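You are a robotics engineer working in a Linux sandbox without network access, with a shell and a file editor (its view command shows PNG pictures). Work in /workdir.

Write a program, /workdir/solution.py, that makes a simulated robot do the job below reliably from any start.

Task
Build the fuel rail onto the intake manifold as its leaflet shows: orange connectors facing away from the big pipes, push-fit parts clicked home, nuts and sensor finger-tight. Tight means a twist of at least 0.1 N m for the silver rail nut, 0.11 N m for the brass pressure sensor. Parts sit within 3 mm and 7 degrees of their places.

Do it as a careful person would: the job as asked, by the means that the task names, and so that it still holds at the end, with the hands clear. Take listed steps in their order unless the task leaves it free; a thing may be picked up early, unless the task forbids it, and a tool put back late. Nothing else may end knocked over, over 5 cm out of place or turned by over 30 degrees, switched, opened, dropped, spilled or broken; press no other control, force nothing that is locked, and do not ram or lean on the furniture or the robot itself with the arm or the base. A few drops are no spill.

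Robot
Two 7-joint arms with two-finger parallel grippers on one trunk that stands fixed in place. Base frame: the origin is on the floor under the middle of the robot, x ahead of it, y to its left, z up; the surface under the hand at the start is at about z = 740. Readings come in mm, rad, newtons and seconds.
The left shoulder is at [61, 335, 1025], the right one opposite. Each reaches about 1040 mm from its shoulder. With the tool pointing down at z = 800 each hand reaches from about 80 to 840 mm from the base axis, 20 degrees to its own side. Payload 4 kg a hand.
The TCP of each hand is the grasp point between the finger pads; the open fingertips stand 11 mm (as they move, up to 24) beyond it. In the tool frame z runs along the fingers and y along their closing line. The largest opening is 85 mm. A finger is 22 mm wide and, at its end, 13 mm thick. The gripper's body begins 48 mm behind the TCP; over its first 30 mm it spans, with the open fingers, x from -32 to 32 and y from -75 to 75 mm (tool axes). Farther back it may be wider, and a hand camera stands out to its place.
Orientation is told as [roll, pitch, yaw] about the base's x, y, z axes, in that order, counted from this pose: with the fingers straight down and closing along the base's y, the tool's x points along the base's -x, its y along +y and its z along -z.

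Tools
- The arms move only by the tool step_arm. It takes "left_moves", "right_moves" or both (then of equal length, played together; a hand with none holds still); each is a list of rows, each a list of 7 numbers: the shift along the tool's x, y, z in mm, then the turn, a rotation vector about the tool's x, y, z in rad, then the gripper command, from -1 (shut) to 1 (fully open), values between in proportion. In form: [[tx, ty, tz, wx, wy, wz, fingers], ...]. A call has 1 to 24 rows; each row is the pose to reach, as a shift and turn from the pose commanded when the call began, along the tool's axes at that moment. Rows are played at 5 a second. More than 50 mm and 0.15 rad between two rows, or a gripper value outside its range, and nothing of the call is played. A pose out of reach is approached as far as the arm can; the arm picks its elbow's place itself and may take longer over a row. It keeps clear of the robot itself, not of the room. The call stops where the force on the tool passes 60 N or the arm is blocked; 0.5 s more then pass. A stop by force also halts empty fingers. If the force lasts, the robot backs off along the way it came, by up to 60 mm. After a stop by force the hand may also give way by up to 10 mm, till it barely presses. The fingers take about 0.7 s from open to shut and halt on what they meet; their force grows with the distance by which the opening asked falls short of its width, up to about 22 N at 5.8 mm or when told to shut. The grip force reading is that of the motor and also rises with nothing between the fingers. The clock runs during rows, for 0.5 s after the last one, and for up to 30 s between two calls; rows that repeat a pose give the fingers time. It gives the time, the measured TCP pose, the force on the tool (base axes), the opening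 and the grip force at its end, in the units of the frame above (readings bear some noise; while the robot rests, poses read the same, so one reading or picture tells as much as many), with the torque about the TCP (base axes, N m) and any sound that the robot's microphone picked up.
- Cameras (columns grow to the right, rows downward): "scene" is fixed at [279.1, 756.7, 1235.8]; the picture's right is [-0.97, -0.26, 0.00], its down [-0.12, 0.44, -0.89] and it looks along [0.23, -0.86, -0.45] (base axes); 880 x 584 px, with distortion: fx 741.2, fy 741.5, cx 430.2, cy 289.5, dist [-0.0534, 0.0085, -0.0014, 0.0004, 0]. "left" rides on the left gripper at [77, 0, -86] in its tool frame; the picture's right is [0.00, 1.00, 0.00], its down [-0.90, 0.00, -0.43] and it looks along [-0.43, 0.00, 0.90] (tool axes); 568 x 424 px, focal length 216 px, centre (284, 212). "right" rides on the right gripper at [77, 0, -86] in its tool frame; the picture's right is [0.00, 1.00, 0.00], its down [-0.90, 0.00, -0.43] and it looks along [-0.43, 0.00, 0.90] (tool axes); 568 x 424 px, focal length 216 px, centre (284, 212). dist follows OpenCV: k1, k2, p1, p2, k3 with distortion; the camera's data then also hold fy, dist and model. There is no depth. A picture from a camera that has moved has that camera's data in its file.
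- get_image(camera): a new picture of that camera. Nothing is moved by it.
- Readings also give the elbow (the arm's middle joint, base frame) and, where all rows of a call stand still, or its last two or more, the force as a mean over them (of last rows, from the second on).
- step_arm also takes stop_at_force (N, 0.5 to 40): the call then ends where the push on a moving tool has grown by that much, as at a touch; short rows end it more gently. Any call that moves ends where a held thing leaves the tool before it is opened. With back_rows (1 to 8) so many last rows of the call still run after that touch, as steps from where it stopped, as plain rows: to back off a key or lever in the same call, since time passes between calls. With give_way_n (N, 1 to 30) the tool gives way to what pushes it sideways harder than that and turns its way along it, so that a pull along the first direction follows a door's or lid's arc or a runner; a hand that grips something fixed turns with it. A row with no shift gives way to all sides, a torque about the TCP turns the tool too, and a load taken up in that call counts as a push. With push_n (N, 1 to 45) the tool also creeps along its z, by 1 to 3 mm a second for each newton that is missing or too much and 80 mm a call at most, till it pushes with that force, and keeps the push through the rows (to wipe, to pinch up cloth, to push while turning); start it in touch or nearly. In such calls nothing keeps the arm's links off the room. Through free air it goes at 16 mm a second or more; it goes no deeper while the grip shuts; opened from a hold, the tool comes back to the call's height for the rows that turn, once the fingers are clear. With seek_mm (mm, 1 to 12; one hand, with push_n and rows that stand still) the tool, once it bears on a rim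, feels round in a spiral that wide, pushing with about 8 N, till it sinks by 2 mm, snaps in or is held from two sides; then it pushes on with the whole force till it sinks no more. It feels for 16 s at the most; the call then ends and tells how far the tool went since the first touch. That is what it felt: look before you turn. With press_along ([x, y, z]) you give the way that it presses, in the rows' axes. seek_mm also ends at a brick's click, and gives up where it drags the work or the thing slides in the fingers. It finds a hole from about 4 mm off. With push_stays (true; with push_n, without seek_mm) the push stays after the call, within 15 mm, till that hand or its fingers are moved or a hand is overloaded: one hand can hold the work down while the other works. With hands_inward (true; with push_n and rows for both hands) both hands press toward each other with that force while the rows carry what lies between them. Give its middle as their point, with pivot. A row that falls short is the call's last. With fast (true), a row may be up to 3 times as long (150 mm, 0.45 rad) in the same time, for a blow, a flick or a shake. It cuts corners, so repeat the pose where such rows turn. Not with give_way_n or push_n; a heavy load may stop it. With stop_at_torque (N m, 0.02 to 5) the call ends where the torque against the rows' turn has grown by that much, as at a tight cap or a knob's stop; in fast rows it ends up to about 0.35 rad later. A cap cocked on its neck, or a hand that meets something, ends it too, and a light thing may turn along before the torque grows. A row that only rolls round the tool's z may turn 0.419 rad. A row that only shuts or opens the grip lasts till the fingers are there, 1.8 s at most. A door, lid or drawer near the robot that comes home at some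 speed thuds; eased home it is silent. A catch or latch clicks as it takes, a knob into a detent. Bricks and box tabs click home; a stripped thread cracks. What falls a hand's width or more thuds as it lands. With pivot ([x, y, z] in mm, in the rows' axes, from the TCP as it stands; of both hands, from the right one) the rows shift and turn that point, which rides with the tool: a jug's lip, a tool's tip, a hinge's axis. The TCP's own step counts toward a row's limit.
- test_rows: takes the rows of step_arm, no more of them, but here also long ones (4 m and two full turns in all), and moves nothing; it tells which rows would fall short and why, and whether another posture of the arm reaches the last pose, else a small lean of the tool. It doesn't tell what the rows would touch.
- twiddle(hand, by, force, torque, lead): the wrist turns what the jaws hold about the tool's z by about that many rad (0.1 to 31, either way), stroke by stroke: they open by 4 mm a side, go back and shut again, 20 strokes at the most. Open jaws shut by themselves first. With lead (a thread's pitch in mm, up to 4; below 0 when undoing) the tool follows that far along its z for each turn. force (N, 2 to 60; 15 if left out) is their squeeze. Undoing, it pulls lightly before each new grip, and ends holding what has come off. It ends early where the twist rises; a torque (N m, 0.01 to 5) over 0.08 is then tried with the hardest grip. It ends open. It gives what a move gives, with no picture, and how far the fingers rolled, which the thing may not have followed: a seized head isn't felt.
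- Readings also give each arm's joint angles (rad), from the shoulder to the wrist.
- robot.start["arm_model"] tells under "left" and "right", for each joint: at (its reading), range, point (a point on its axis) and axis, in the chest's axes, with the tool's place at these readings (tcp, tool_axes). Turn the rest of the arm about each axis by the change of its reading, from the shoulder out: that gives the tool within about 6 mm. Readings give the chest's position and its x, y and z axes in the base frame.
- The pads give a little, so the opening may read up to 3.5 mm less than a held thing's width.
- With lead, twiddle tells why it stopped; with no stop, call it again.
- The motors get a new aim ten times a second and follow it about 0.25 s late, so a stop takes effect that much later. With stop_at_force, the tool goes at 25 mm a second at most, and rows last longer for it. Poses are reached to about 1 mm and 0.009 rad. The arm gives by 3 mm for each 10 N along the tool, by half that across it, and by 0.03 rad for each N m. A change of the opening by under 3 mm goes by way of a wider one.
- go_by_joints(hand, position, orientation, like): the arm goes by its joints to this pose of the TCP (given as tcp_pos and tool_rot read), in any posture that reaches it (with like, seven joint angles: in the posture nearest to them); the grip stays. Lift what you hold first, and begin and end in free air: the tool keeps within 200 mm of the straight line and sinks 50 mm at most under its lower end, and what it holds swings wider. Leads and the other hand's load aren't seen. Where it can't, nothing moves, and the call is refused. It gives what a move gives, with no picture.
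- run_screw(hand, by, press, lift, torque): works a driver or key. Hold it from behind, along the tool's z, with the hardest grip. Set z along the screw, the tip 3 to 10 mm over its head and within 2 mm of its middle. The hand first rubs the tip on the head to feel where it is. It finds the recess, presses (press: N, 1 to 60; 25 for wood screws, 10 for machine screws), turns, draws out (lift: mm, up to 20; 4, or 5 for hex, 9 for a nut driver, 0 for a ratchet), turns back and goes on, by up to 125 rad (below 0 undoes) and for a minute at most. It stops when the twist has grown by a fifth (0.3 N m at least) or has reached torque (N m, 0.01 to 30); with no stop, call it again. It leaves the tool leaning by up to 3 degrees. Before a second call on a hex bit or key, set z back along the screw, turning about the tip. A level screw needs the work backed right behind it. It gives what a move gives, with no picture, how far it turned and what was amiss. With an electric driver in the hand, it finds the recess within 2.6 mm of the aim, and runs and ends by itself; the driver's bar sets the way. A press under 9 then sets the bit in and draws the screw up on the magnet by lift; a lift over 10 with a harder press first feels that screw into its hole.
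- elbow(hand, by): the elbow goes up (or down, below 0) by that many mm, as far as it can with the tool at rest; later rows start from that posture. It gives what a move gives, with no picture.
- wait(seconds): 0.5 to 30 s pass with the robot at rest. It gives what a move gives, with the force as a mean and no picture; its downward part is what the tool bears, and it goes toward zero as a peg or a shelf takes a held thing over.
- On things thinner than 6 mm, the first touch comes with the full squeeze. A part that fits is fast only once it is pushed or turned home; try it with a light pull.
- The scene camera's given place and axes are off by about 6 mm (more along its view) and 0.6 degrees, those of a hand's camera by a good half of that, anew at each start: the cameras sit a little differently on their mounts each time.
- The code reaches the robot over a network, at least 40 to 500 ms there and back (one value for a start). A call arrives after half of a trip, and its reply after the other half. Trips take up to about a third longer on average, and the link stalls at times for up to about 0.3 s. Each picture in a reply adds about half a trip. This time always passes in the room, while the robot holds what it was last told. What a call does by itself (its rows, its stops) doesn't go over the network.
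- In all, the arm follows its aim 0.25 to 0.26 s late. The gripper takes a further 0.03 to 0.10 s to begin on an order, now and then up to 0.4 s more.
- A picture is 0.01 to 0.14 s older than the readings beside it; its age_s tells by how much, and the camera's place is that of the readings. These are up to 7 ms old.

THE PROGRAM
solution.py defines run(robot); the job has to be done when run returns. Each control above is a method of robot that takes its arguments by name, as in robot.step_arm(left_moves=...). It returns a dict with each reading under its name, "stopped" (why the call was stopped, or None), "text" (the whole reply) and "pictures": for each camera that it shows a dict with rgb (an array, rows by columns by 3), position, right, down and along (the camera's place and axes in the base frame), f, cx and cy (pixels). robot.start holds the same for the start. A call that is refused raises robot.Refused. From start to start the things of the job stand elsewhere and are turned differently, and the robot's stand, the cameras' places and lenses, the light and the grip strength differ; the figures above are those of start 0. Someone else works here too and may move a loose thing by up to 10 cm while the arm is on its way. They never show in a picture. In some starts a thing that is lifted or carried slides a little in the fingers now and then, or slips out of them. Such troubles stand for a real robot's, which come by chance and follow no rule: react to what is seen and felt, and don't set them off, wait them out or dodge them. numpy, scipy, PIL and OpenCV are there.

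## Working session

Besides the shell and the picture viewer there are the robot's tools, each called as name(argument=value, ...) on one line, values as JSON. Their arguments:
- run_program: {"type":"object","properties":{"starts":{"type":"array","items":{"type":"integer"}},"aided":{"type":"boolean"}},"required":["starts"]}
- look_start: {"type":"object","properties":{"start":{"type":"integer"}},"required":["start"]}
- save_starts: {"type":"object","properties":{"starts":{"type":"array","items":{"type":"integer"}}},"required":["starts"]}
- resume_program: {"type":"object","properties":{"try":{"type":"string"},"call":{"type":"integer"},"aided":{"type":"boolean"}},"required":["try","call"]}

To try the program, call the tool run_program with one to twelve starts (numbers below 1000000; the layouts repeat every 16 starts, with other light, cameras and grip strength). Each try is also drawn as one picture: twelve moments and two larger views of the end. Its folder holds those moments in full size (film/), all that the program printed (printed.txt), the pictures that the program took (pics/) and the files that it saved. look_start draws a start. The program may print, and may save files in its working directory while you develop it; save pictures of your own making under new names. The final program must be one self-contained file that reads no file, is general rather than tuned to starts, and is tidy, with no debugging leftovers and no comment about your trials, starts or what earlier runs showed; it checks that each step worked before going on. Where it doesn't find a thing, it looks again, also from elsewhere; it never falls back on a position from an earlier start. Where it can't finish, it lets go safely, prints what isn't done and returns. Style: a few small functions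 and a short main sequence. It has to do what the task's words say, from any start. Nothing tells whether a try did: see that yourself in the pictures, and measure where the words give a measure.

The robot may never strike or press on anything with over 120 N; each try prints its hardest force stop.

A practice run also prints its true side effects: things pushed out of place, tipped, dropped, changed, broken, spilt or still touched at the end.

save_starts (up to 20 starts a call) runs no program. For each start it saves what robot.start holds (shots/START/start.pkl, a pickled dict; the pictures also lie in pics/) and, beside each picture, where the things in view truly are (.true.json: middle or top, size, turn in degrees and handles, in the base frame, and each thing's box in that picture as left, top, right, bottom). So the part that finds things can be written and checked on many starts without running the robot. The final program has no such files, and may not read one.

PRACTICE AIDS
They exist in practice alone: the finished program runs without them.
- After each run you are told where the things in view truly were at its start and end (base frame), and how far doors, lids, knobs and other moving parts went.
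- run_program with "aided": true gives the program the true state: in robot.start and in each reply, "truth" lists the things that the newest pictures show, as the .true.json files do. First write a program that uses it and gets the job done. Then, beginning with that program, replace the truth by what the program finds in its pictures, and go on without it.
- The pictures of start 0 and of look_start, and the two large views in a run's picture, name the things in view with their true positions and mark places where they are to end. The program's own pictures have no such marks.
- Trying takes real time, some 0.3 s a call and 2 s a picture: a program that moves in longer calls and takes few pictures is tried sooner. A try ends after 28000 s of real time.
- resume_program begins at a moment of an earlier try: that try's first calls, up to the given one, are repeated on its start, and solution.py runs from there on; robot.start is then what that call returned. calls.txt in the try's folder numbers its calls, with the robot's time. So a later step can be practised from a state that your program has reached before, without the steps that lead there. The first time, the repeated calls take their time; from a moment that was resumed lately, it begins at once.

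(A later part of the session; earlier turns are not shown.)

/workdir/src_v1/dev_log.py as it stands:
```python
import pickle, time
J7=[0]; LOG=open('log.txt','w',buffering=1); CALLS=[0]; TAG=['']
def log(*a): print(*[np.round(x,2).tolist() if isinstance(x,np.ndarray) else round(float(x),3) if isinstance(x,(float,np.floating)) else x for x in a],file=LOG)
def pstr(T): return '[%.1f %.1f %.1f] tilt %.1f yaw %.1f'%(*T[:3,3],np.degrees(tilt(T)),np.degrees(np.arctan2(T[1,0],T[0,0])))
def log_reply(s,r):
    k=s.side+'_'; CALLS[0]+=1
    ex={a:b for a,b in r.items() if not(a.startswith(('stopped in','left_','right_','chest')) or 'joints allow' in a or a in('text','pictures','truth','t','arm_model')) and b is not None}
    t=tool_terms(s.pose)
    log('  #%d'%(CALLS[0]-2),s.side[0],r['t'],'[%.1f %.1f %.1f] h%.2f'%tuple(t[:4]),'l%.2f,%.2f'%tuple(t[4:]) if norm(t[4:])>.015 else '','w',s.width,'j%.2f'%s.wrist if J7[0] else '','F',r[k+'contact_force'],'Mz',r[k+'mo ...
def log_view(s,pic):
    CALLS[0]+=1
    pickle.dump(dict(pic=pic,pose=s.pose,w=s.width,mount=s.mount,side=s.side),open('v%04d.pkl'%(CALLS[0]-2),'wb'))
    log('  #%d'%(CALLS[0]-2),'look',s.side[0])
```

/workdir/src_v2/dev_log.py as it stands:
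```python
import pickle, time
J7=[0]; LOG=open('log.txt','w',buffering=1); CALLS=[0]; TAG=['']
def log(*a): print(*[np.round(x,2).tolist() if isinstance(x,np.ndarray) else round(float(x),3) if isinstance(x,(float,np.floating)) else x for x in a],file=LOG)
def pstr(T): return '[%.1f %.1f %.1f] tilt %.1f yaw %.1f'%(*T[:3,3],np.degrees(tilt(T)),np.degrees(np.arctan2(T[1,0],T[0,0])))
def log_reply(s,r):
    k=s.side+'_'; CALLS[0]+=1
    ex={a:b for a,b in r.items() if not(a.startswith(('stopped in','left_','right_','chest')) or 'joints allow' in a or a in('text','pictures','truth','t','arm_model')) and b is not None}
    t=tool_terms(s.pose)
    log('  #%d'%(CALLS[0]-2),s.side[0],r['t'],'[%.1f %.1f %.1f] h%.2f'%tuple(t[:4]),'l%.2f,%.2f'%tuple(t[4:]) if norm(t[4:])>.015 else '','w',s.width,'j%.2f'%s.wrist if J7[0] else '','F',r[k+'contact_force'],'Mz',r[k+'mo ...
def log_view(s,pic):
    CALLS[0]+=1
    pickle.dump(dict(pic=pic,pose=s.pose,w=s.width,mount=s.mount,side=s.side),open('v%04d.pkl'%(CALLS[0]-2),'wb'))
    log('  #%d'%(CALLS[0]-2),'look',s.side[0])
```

```bash
cd /workdir && ls && cat mk.sh && wc -l src/*.py && free -m && nproc
```

```text
dev
dump.py
lg.sh
mk.sh
pics
runs
shots
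show.py
solution.py
src
src_v1
src_v2
src_v3
src_v4
src_v5a
start0
#!/bin/bash
# mk.sh extra.py... : dev build of solution.py
cat src/[a-y]_*.py src/dev_log.py "$@" > solution.py; python3 -m py_compile solution.py && rm -rf __pycache__
  206 src/a_geometry.py
  119 src/b_models.py
  171 src/c_vision.py
  132 src/d_parts.py
   14 src/dev_log.py
  174 src/e_arm.py
  125 src/f_plan.py
  257 src/g_bench.py
  335 src/h_job.py
 1533 total
               total        used        free      shared  buff/cache   available
Mem:            3987         325        3449          13         432        3661
Swap:              0           0           0
2
```

```bash
cd /workdir && cat src/g_bench.py
```

```text
# ---------------------------------------------------------------- what lies where

RACK_VIEWS = [((-30, 45, 170), 0), ((0, 130, 150), -pi / 2), ((0, -40, 150), pi / 2), ((50, 45, 170), 0, (-0.4, 0)),
              ((-45, 45, 140), 0, (0.55, 0))]
SURVEY = {"left": [(-105, 60), (30, 60), (170, 80), (150, 250), (20, 250), (-105, 240)],
          "right": [(-105, -90), (30, -90), (170, -80), (130, -240), (20, -240), (-105, -240)]}


def pieces_of(things):
    return [piece for kind, pose in things for piece in placed(MODELS[kind], pose)]


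def is_sure(kind, fit):
    """Whether a likeness is good enough; black and silver are common, so such things need more."""
    return fit > (0.4 if kind in ("grommet", "nut", "rail") else 0.3)


class Bench:
    """Keeps track of the things by looking at them with the two hands."""

    def __init__(self, robot):
        self.arms = [Arm(robot, "left"), Arm(robot, "right")]
        self.pose, self.manifold, self.loose, self.fitted = frame((420, 50, 740)), None, [], []
        self.failed_grasps, self.reliefs = [], {}

    @property
    def level(self):
        return self.pose[2, 3]

    def assembly(self):
        return MANIFOLD + pieces_of(self.fitted)

    def missing(self, kind):
        """The seats for this kind that are still empty."""
        return [frame(place) for place in STEPS[kind].seats
                if all(thing.kind != kind or norm(thing.pose[:3, 3] - place) > 5 for thing in self.fitted)]

    def count(self, sound):
        return sum(arm.heard.count(sound) for arm in self.arms)

    def unclicked(self):
        """How many of the fitted push-fit parts have been heard to pop out and not to snap in again."""
        return sum(STEPS[kind].fastening == "click" for kind, _ in self.fitted) - self.count("snap") + self.count("pop")

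    def is_by_seat(self, thing):
        """Whether a loose thing is stuck on its way to a seat."""
        offsets = [(inv(self.manifold @ seat) @ thing.pose)[:3, 3] for seat in self.missing(thing.kind)]
        return any(norm(offset[:2]) < 8 and offset[2] > -4 for offset in offsets)

    def but(self, *things):
        """The loose things other than these."""
        return [other for other in self.loose if all(other is not thing for thing in things)]

    def solids(self, *without):
        """The things and the fixtures. Till the manifold is found, a block stands for it."""
        if self.manifold is None:
            return placed([*FIXTURES, block(0, 285, -260, 260, 125)], self.pose)
        return placed(FIXTURES, self.pose) + placed(self.assembly(), self.manifold) + pieces_of(self.but(*without))

    def obstacles(self, *without):
        """The solids, and the neighbours' kit where no part lies in its place."""
        points = np.vstack([apply(pose, body(kind)) for kind, pose in self.loose] + [np.zeros(3)])
        kit = [piece for piece in placed(KIT, self.pose) if clearance(points, [piece]) > -3]
        return self.solids(*without) + kit

    def relief(self):
        """What the hands keep over on their way: all that is known, and room for unseen small parts."""
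        solids = self.obstacles()
        key = np.array([piece.pose for piece in solids]).tobytes()
        if key not in self.reliefs:
            self.reliefs = {key: Relief(solids, self.level + 40, [13])}
        return self.reliefs[key]

    def travel(self, arm, goal, *load):
        """Parks the other arm, then takes this one to the goal."""
        for other in self.arms:
            if other is not arm and not other.is_parked():
                other.travel(other.home, self.relief())
        arm.travel(goal, self.relief(), *load)

    def set_fingers(self, arm, opening):
        """Changes the empty hand's opening, high enough to touch nothing."""
        if opening != arm.opening and apart(free := arm.vantage(arm.aim, self.relief()), arm.aim) > 5:
            arm.go(free, step=25)
        arm.grip(opening)

    def look_from(self, arm, poses):
        """Pictures from the poses, each raised till the hand has room, or from as near as the arm gets."""
        views = []
        for pose in poses:
            with suppress(OutOfReach):
                self.travel(arm, arm.vantage(pose, self.relief()))
            views.append(arm.look())
        return views

    def calibrate(self):
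        """Finds the rack, and measures on it the bench's pose and how each camera sits."""
        views, holes = [], [(RACK_TOP, 5.5, [(0, y) for y in RACK_HOLES])]
        for spot in ((370, 100), (440, 220), (440, -20), (300, 100)):
            views += self.look_from(self.arms[0], [tool((*spot, 1000), 0)])
            found, score = find_by_holes(holes, views, self.pose, 0, 5, np.arange(-0.5, 0.5, 0.008))
            if score > 0.6:
                break
        else:
            raise Trouble("the rack was not found")
        self.pose = found
        for arm in self.arms:
            for shift in (0, 20, -20):
                views = self.look_from(arm, [self.pose @ frame((0, shift, 0)) @ tool(*terms) for terms in RACK_VIEWS])
                mount, pose, agreement = calibrate(views, self.pose)
                log("CALIBRATED", mount[:3, 3], pstr(pose), agreement)  #DEV
                if agreement > 0.6 and norm(mount[:3, 3]) < 20:
                    break
            else:
                raise Trouble(f"the {arm.side} camera could not be calibrated")
            arm.mount, self.pose = mount, pose

    def survey(self, offset=0):
        """Looks over the whole bench and finds anew all that is not fitted yet."""
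        views = []
        for arm in sorted(self.arms, key=Arm.is_parked):
            self.set_fingers(arm, 85)
            spots = np.add(SURVEY[arm.side], offset)
            views += self.look_from(arm, [self.pose @ tool((*spot, 165), 0) for spot in spots])
        self.find_manifold(views)
        self.loose = list(filter(self.is_by_seat, self.loose))
        if self.wanted("rail"):
            self.find_rail(views)
        for kind in ("injector", "damper", "sensor", "spacer", "cap", "grommet", "nut"):
            if self.wanted(kind):
                self.find_parts(kind, views)
        log("SURVEY", pstr(self.manifold), *(f"\n   {k} {pstr(p)}" for k, p in self.loose))  #DEV

    def wanted(self, kind):
        """How many of this kind are neither fitted nor found."""
        return len(self.missing(kind)) - sum(thing.kind == kind for thing in self.loose)

    def fit_manifold(self, pose, views, others=()):
        return refine(self.assembly(), pose, views, np.array([2, 2, 0.2, 0.001, 0.001, 0.02]), others=others)

    def follow_manifold(self, views, others):
        """Takes up the little that the manifold has slid; `others` may hide it in part."""
        pose, agreement = self.fit_manifold(self.manifold, views, others)
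        log("  manifold", (inv(self.manifold) @ pose)[:3, 3], 1000 * rotvec(inv(self.manifold) @ pose)[2], agreement)  #DEV
        if agreement < 0.35:
            raise Trouble("the manifold is not where it was")
        self.manifold = pose

    def find_manifold(self, views):
        pose, _ = find_by_holes([(52, 18, [(x, 42) for x in BOSSES])], views, self.pose, 0)
        poses = [pose, pose @ frame((0, 84, 0), (0, 0, pi))] + [self.manifold] * (self.manifold is not None)
        pose, agreement = fittest(self.fit_manifold(pose, views) for pose in poses)
        log("manifold agreement", agreement)  #DEV
        if agreement < 0.45:
            raise Trouble("the manifold was not found")
        self.manifold = pose

    def fit_rail(self, pose, views):
        doubt = np.array([2, 2, 1, 0.03, 0.005, 0.02])
        return refine(RAIL, pose, views, doubt, others=placed(self.assembly(), self.manifold))

    def find_rail(self, views):
        holes = [(20, 5.6, [(x, 0) for x in PORTS]), (9.7, 4.5, [(x, STUD_Y) for x in STUDS])]
        pose, fit = fittest(self.fit_rail(find_by_holes(holes, views, self.pose, z)[0], views) for z in (22, 34))
        log("rail agreement", fit)  #DEV
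        if is_sure("rail", fit):
            self.loose.append(Thing("rail", pose))

    def locate(self, kind, spot, views, others):
        """The best pose and fit for a part at the spot, on the bench or on a ledge of what is under it."""
        tops = [top for top in (8, RACK_TOP) if clearance([*spot[:2], self.level + top - 1], others) < 0]
        pose, fit = fittest(locate(kind, spot, views, others, self.level + top) for top in [0] + tops[-1:])
        return pose, fit - 0.15 * (clearance(middle(kind, pose), placed(KIT, self.pose)) < 0)

    def find_parts(self, kind, views):
        """Adds the best likenesses of this kind to the loose things, as many as are still wanted."""
        found, solids = [], self.solids()
        for spot in patches(kind, views, self.pose):
            taken = [piece for pose, fit in found if fit > 0.4 for piece in placed(PARTS[kind][:1], pose)]
            is_free = clearance(spot, solids) > (-6 if kind == "injector" else 1) and clearance(spot, taken) > 5
            if is_free and spot[0] > self.pose[0, 3] - 165:
                found.append(self.locate(kind, spot, views, solids))
            if sum(is_sure(kind, fit - 0.12) for _, fit in found) >= self.wanted(kind) or len(found) > 25:
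                break
        for pose, fit in sorted(found, key=lambda found: -found[1]):
            gaps = [norm(middle(kind, pose) - middle(*other)) for other in self.loose if other.kind == kind]
            if is_sure(kind, fit) and self.wanted(kind) and min(gaps, default=99) > 10:
                self.loose.append(Thing(kind, pose))
                log("  found", kind, fit)  #DEV

    def close_views(self, arm, spot, yaw):
        """Three pictures of the spot from near by, with the camera on a side that sees it."""
        def trio(index):
            above = tool((*spot[:2], max(spot[2] + 55, self.level + 80)), yaws[index])
            return [arm.vantage(above @ frame(shift), relief) for shift in ((0, -60, 0), (0, 60, 0), (30, 0, 0))]

        def drawback(index):
            return sum(2 * hidden(spot[None], apply(pose, CAMERA), solids)[0] + (pose[2, 3] - spot[2]) / 150 - 0.35
                       for pose in trio(index))

        yaws, relief = yaw + TURNS[::3], self.relief()
        solids = [piece for piece in near(spot, self.solids(), 150) if clearance(spot, [piece]) > 4]
        twists = abs(wrap(yaws - arm.bearing(tool(spot, 0))))
        return self.look_from(arm, trio(cheapest(0.3 * abs(wrap(yaws - yaw)) + 9 * (twists > 2.6), drawback)[0]))

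    def recognise(self, thing, views):
        """The thing's pose and fit in these views; it is sought afresh unless it is where it was."""
        kind, others = thing.kind, self.solids(thing)
        if kind == "rail":
            return self.fit_rail(thing.pose, views)
        spot = apply(thing.pose, PARTS[kind][0].pose[:3, 3])
        turn = 0.003 if kind != "injector" and abs(thing.pose[2, 2]) > 0.999 else 0.1
        pose, fit = polish(kind, thing.pose, views, near(spot, others, 100), (2, 2, 1, turn, turn, 0.2))
        if fit > 0.6 or self.is_by_seat(thing):
            return pose, fit
        return fittest([(pose, fit - 0.01), self.locate(kind, spot, views, others)])

    def examine(self, thing, arm, yaw):
        """Looks closely at a loose thing and its neighbours; returns the thing as it truly lies."""
        spot = middle(*thing)
        views = self.close_views(arm, spot, yaw)
        pose, fit = self.recognise(thing, views)
        log("EXAMINE", thing.kind, pstr(thing.pose), "->", pstr(pose), fit)  #DEV
        self.loose = self.but(thing)
        if not is_sure(thing.kind, fit):
            raise Trouble(f"no {thing.kind} lies where one was seen")
        self.loose.append(Thing(thing.kind, pose))
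        for index, other in enumerate(self.loose[:-1]):
            if other.kind != "rail" and clearance(spot, pieces_of([other])) < 30:
                pose, fit = self.recognise(other, views)
                self.loose[index] = Thing(other.kind, pose) if fit > 0.4 else other
                log("  neighbour", other.kind, pstr(other.pose), "->", pstr(pose), fit)  #DEV
        return self.loose[-1]

    def inspect(self, arm, kind, seat):
        """Looks for a thing on its seat, from more sides unless it is plainly there. Adds it to the loose
        things as it is found, and tells whether it sits as it should."""
        def sight(views, heights):
            self.follow_manifold(views, pieces_of([thing]))
            poses, others = (raised(self.manifold @ seat, height) for height in heights), self.solids(thing)
            pose, fit = fittest(self.fit_rail(pose, views) if kind == "rail" else
                                polish(kind, pose, views, others, (0.4, 0.4, 2, 0.03, 0.03, 0.2)) for pose in poses)
            off = inv(self.manifold @ seat) @ pose
            log("CHECK", kind, len(views), pstr(off), fit, self.unclicked())  #DEV
            slant = norm(rotvec(off)) if kind in KEYED else tilt(off)
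            return pose, fit > 0.25 and norm(off[:3, 3]) < 2.5 and slant < 0.09

        thing = Thing(kind, self.manifold @ seat)
        self.loose.append(thing)
        pose, sits = sight([arm.look()], [0])
        if not sits:
            views = self.close_views(arm, middle(*thing), heading(arm.pose))
            pose, sits = sight(views, range(0, STEPS[kind].entry + 3, 3))
        self.loose[-1] = Thing(kind, pose)
        return sits
```

```bash
cd /workdir && cat src/h_job.py
```

```text
# ---------------------------------------------------------------- routes

def stopovers(bench, thing):
    """Groups of poses for putting a thing down on the way: upright ones first, then lying ones."""
    kind, solids = thing.kind, bench.obstacles(thing)
    if kind == "rail":
        poses = [frame(-pull * bench.pose[:3, 0]) @ thing.pose for pull in (45, 35, 25, 15)]
        return [[pose] for pose in poses if clearance(apply(pose, body(kind)), solids) > 1.5]
    spots, places = apply(bench.pose, list(product((-85, -65), range(-190, 220, 20), [5]))), []
    merit = distances(spots, solids).min(0).clip(None, 60) - abs(spots[:, 1]) / 20
    for _ in range(3):
        places.append(spots[merit.argmax(), :2])
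        merit[norm(spots[:, :2] - places[-1], axis=1) < 90] = -np.inf
    rolls = (0, pi) if kind == "injector" else TURNS
    groups = [[(*place, yaw, 0, 0) for yaw in TURNS] for place in places if kind != "injector"]
    groups += [[(*place, yaw, RESTS[kind][-1], roll) for roll in rolls]
               for place in places for yaw in pi / 4 * np.array([2, 6, 3, 5])]
    groups = [resting(kind, np.array(group), bench.level) for group in groups]
    groups = [group for group in groups if clearance(apply(group[0], body(kind)), solids) > 8]
    holes = [bench.pose @ frame((0, y, RACK_TOP - 10)) for y in RACK_HOLES if kind == "injector"]
    rack = [hole @ turn for hole in holes if clearance(apply(hole, (0, 0, 55)), solids) > 15 for turn in SPUN[::2]]
    return [rack] + groups if rack else groups


def effort(moves):
    return sum(move.tightness + 0.3 for move in moves) if moves else np.inf


def is_roomy(moves):
    return moves and max(move.tightness for move in moves) < 0.5


def chain(planner, thing, terms, stages, limit):
    """The moves of least effort, if it is below the limit, that take a thing through the stages, each of
    which is a choice of groups of poses."""
    best, (groups, *later) = [], stages
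    if thing.kind in KEYED and not later:
        terms = terms[terms[:, 0] == 0]
    for goals in groups:
        if is_roomy(best) or limit < 0.3 * len(stages):
            break
        if move := planner.move(thing, terms, goals):
            there = Thing(thing.kind, move.goal)
            rest = later and chain(planner, there, even_terms(there), later, limit - effort([move]))
            if len(rest) == len(later) and effort([move, *rest]) < limit:
                best, limit = [move, *rest], effort([move, *rest]) - 0.15
    return best


def route(bench, thing):
    """The moves that bring a thing to a seat with the least effort, or none."""
    turns = SPUN[:1] if thing.kind in KEYED else SPUN
    seats = [[bench.manifold @ seat @ turn for seat in bench.missing(thing.kind) for turn in turns]]
    planner, stops, best = Planner(bench, bench.obstacles(thing)), stopovers(bench, thing), []
    lying = [group for group in stops if tilt(group[0]) > 0.1]
    for terms in planner.options(thing):
        for stages in ([seats], [stops, seats], [lying, stops, seats]):
            best = chain(planner, thing, terms, stages, effort(best) - 0.15) or best
            if is_roomy(best):
                return best
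    return best


def aside(bench, thing):
    """A move that takes a thing to a stopover, or None."""
    planner = Planner(bench, bench.obstacles(thing))
    groups = [group for group in stopovers(bench, thing) if apart(group[0], thing.pose) > 50]
    moves = (planner.move(thing, terms, group) for terms in planner.options(thing) for group in groups)
    return next(filter(None, moves), None)


def difficulty(bench, thing, solids):
    planner = Planner(bench, solids)
    return planner.difficulty(thing, next(planner.options(thing)))


def blockers(bench, thing):
    """The loose parts without which the thing would be much easier to take, the nearest first."""
    def gap(other):
        return distances(apply(thing.pose, body(thing.kind)), pieces_of([other])).min()

    close = sorted((other for other in bench.but(thing) if other.kind in PARTS and gap(other) < 60), key=gap)
    aim = difficulty(bench, thing, bench.obstacles(thing)) - 0.7
    if not close or difficulty(bench, thing, bench.obstacles(thing, *close)) > aim:
        return []
    return [other for other in close if difficulty(bench, thing, bench.obstacles(thing, other)) < aim] or close


# ---------------------------------------------------------------- handling

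# Rounds of small sideways offsets at which a thing is tried in its hole.
NUDGES = [[(0, 0)] * 2 + [(r * np.cos(a), r * np.sin(a)) for a in np.arange(count) * 2 * pi / count + r]
          for r, count in ((0.9, 4), (1.7, 7), (2.6, 9))]


def take(bench, thing, move):
    """Picks the thing up; returns its pose in the tool's frame."""
    arm, at = move.arm, thing.pose @ move.hold
    log("TAKE", thing.kind, arm.side, move.width, "lean", np.degrees(pi - tilt(at)), np.degrees(pi - tilt(move.goal @ move.hold)), "T", move.tightness, pstr(move.goal))  #DEV
    bench.set_fingers(arm, min(move.width + SPARE, 85))
    bench.travel(arm, raised(before(at), 20))
    bench.failed_grasps.append(at)
    arm.go(before(at), before(at, 8), step=5, stop_at_force=4)
    if arm.feel(at, 4, 2) > 2.5:
        raise Trouble(f"the fingers met something beside the {thing.kind}")
    arm.grip(0)
    if not move.width - 5 < arm.width < move.width + 2.5:
        raise Trouble(f"the fingers did not shut on the {thing.kind}")
    held = inv(move.hold)
    held[[0, 2], 3] += (inv(arm.pose) @ at)[[0, 2], 3]
    if arm.feel(raised(arm.aim, 30), 15) < -8:
        raise Trouble(f"the {thing.kind} is stuck")
    bench.loose, bench.failed_grasps = bench.but(thing), []
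    return held


def carry(bench, arm, kind, held, pose):
    """Brings the held thing to the pose and looks at it; returns how it sits in the fingers by then."""
    width = arm.width
    bench.travel(arm, pose @ inv(held), apply(held, body(kind)))
    if arm.width < max(width - 5, 4):
        raise Trouble(f"the {kind} slipped out")
    view = arm.look()
    about = frame(apply(arm.pose, (0, 0, 18)), rotvec(arm.pose))
    doubt = np.array([1, 1, 1, 0.03, 0.02, 0.02] if kind == "rail" else [0.5, 0.1, 4, 0.005, 0.08, 0.005])
    seen, agreement = refine(MODELS[kind], arm.pose @ held, [view], doubt, about, view.hand[:8], (6, 4, 2, 1.5))
    change = inv(about) @ seen @ inv(arm.pose @ held) @ about
    log("  inhand", change[:3, 3], np.degrees(rotvec(change)), agreement)  #DEV
    is_in_full_view = kind in KEYED and held[2, 2] < -0.9
    has_slid = norm(change[:3, 3]) > 2 or norm(rotvec(change)) > 0.08
    return inv(arm.pose) @ seen if (is_in_full_view or has_slid) and agreement > 0.35 else held, view


def enter(bench, arm, kind, held, pose, entry, inside, pace=1.5):
    """Brings the held thing to `entry` above the pose and lowers it, pecking round until it gets below
    `inside`. Returns the tool's pose for where it went in."""
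    is_seat = bench.is_by_seat(Thing(kind, pose))
    for nudges in NUDGES:
        held, view = carry(bench, arm, kind, held, raised(pose, entry + 8))
        if is_seat:
            seat = inv(bench.manifold) @ pose
            bench.follow_manifold([view], view.hand[:8] + placed(MODELS[kind], arm.pose @ held))
            pose = bench.manifold @ seat
        height = entry
        for nudge in nudges:
            goal = frame((*nudge, 0)) @ pose @ inv(held)
            arm.go(raised(goal, height + 2))
            height = arm.feel(raised(goal, -1), 3, pace) - 1
            log("  peck", np.array(nudge), height, (arm.pose @ held - pose)[:2, 3])  #DEV
            if height < inside:
                return goal
            arm.go(raised(arm.aim, 3))
    raise Trouble(f"the {kind} found no way in")


def let_go(arm, width):
    arm.grip(min(width + SPARE, 85))
    arm.feel(arm.aim @ BACK, 10)


def put_down(bench, kind, held, move):
    """Puts the held thing down; an injector in the rack then drops to the bottom of its hole."""
    entry = Relief(bench.obstacles(), bench.level, [1]).lack(apply(move.goal, body(kind))).max(initial=2)
    enter(bench, move.arm, kind, held, move.goal, entry, 6)
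    let_go(move.arm, move.width)
    thing = Thing(kind, move.goal.copy())
    if kind == "injector" and tilt(thing.pose) < 0.1 and not bench.is_by_seat(thing):
        thing.pose[2, 3] = bench.level + RACK_TOP - 22
    bench.loose.append(thing)


def press(bench, thing, forces):
    """Pushes on a seated part with the shut fingertips, with each force in turn till something snaps in.
    An injector under the rail is pushed by its connector, towards its foot."""
    spots = [frame((0, 0, body(thing.kind)[:, 2].max()))]
    if thing.kind == "injector" and not bench.missing("rail"):
        spots = [frame((0, -19, 58), (lean, 0, 0)) @ frame((0, -out, 0)) for lean in (0.4, 0.25) for out in (4, 7)]
    ends = np.vstack([thing.pose @ spot @ SPUN[::2] @ frame((0, 0, fingertip(0)), (pi, 0, 0)) for spot in spots])
    costs = np.array([arm.strain(ends) + 0.1 * arm.is_parked() + np.arange(len(ends)) / 60 for arm in bench.arms])
    planner, snaps = Planner(bench, bench.obstacles()), bench.count("snap")
    best, _ = cheapest(costs.ravel(), lambda k: planner.tightness(ends[k % len(ends)] @ frame((0, 0, -6)), 0))
    log("PRESS", thing.kind, pstr(thing.pose), best, _)  #DEV
    if best is not None:
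        arm, end = bench.arms[best // len(ends)], ends[best % len(ends)]
        bench.set_fingers(arm, 0)
        bench.travel(arm, end @ frame((0, 0, -20)))
        arm.feel(end @ frame((0, 0, -4)), 3)
        for force in forces:
            if bench.count("snap") == snaps:
                height = arm.feel(end @ frame((0, 0, 15)), force, 1) - 15
                log("  press", force, height, bench.unclicked())  #DEV
        arm.go(end @ frame((0, 0, -20)))


def secure(bench):
    """Presses the push-fit parts, gently at first, till those that have popped out have snapped in again."""
    for force, (kind, seat) in product((6, 12), bench.fitted):
        if STEPS[kind].fastening == "click" and bench.unclicked() > 0:
            press(bench, Thing(kind, bench.manifold @ seat), [force])


def screw(arm, kind, pose, height):
    """Turns the part, which stands this high over its seat, by its flats; tells whether it came tight."""
    spot, width, depth, _ = GRIPS[kind][0]
    at = tool(apply(pose @ spot, (0, 0, fingertip(width) - depth)), arm.bearing(arm.pose))
    arm.grip(width + SPARE)
    if tilt(arm.pose) < pi - 0.1:
        arm.go(raised(arm.aim, 25), raised(at, height + 25))
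    for stint in range(4):
        arm.feel(raised(at, max(height - stint * 4 * PITCH, 3)), 5)
        if arm.twiddle(4 * 2 * pi):
            log("  tight at", arm.pose[2, 3] - at[2, 3])  #DEV
            return True
    return False


def install(bench, kind, held, move):
    """Fits the held thing to its seat and checks that it is there and fast."""
    arm, (_, *way_in, fastening), seat = move.arm, STEPS[kind], inv(bench.manifold) @ move.goal
    snaps = bench.count("snap")
    goal = enter(bench, arm, kind, held, move.goal, *way_in)
    is_fast = fastening != "thread" or screw(arm, kind, bench.manifold @ seat, arm.pose[2, 3] - goal[2, 3])
    for force in (8, 12):
        if fastening == "click" and bench.count("snap") == snaps:
            height = arm.feel(raised(goal, -6), force, 1.5) - 6
            log("  push", height)  #DEV
    let_go(arm, move.width)
    if fastening == "click" and bench.count("snap") == snaps:
        bench.loose.append(Thing(kind, bench.manifold @ seat))
        press(bench, bench.loose[-1], (18, 28, 40))
        bench.loose.pop()
        is_fast = bench.count("snap") > snaps
    if not (bench.inspect(arm, kind, seat) and is_fast):
        raise Trouble(f"the {kind} is not home")
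    bench.loose.pop()
    bench.fitted.append(Thing(kind, seat))


def set_aside(bench, thing):
    """Moves a thing to a stopover; tells whether there was a way."""
    move = aside(bench, thing)
    if move:
        thing = bench.examine(thing, move.arm, heading(thing.pose @ move.hold))
        move = aside(bench, thing)
    if move:
        log("ASIDE", thing.kind)  #DEV
        put_down(bench, thing.kind, take(bench, thing, move), move)
    return bool(move)


# ---------------------------------------------------------------- the job

def make_room(bench):
    """Sets aside a part that would be hard to get at when its turn comes; tells whether there was one."""
    built = []
    for kind, step in STEPS.items():
        built += pieces_of((kind, bench.manifold @ frame(place)) for place in step.seats)
        for thing in bench.loose:
            if thing.kind == kind != "rail" and near(middle(*thing), built, 130):
                later = difficulty(bench, thing, bench.obstacles(*bench.loose) + built)
                if later > 0.9 and later > difficulty(bench, thing, bench.obstacles(thing)) + 0.6:
                    return set_aside(bench, thing)
    return False


def advance(bench, kind):
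    """Makes the next move towards fitting a part of this kind; tells whether any is still missing."""
    things = [thing for thing in reversed(bench.loose) if thing.kind == kind]
    if not things:
        raise Trouble(f"no {kind} is in sight")
    plans = ((thing, route(bench, thing)) for thing in sorted(things, key=lambda thing: tilt(thing.pose) > 0.3))
    thing, moves = next((plan for plan in plans if plan[1]), (things[0], None))
    if moves:
        thing = bench.examine(thing, moves[0].arm, heading(thing.pose @ moves[0].hold))
        moves = route(bench, thing)
    if (not moves or moves[0].tightness > 0.5) and any(set_aside(bench, other) for other in blockers(bench, thing)):
        return True
    if not moves:
        raise Trouble(f"there is no way to move the {kind}")
    held = take(bench, thing, moves[0])
    try:
        (install if len(moves) == 1 else put_down)(bench, kind, held, moves[0])
    except Trouble:
        if moves[0].arm.is_holding():
            moves[0].arm.feel(raised(moves[0].arm.aim, 30), 25)
            put_down(bench, kind, held, moves[0]._replace(goal=thing.pose))
        raise
    return bool(bench.missing(kind))


def free_hands(bench):
    """Lowers what a hand still holds till it touches, lets go and draws back."""
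    for arm in bench.arms:
        if arm.is_holding():
            arm.go(raised(arm.aim, bench.level - arm.pose[2, 3]), step=5, stop_at_force=3)
        if not arm.is_parked():
            arm.grip(min(arm.width + SPARE, 85))
            arm.go(arm.aim @ BACK, step=5, stop_at_force=10)


def repeat(bench, step, *arguments):
    """Repeats a step while it has more to do, looking the bench over again after each setback."""
    setbacks, is_in_doubt = 0, False
    for _ in range(40):
        try:
            if is_in_doubt:
                free_hands(bench)
                bench.survey(25 * (-1) ** setbacks)
            is_in_doubt = False
            if not step(bench, *arguments):
                return
        except Trouble as trouble:
            setbacks, is_in_doubt = setbacks + 1, True
            log("TROUBLE", trouble)  #DEV
            if setbacks > 5:
                raise
    raise Trouble("the work made no headway")


def run(robot):
    bench = Bench(robot)
    try:
        bench.calibrate()
        repeat(bench, Bench.survey)
        repeat(bench, make_room)
        for kind in STEPS:
            repeat(bench, advance, kind)
            repeat(bench, secure)
    except Trouble as trouble:
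        print(f"Stopped: {trouble}. Not fitted:", ", ".join(kind for kind in STEPS for _ in bench.missing(kind)))
        with suppress(Trouble):
            free_hands(bench)
    for arm in bench.arms:
        with suppress(Trouble):
            bench.travel(arm, arm.home)
```

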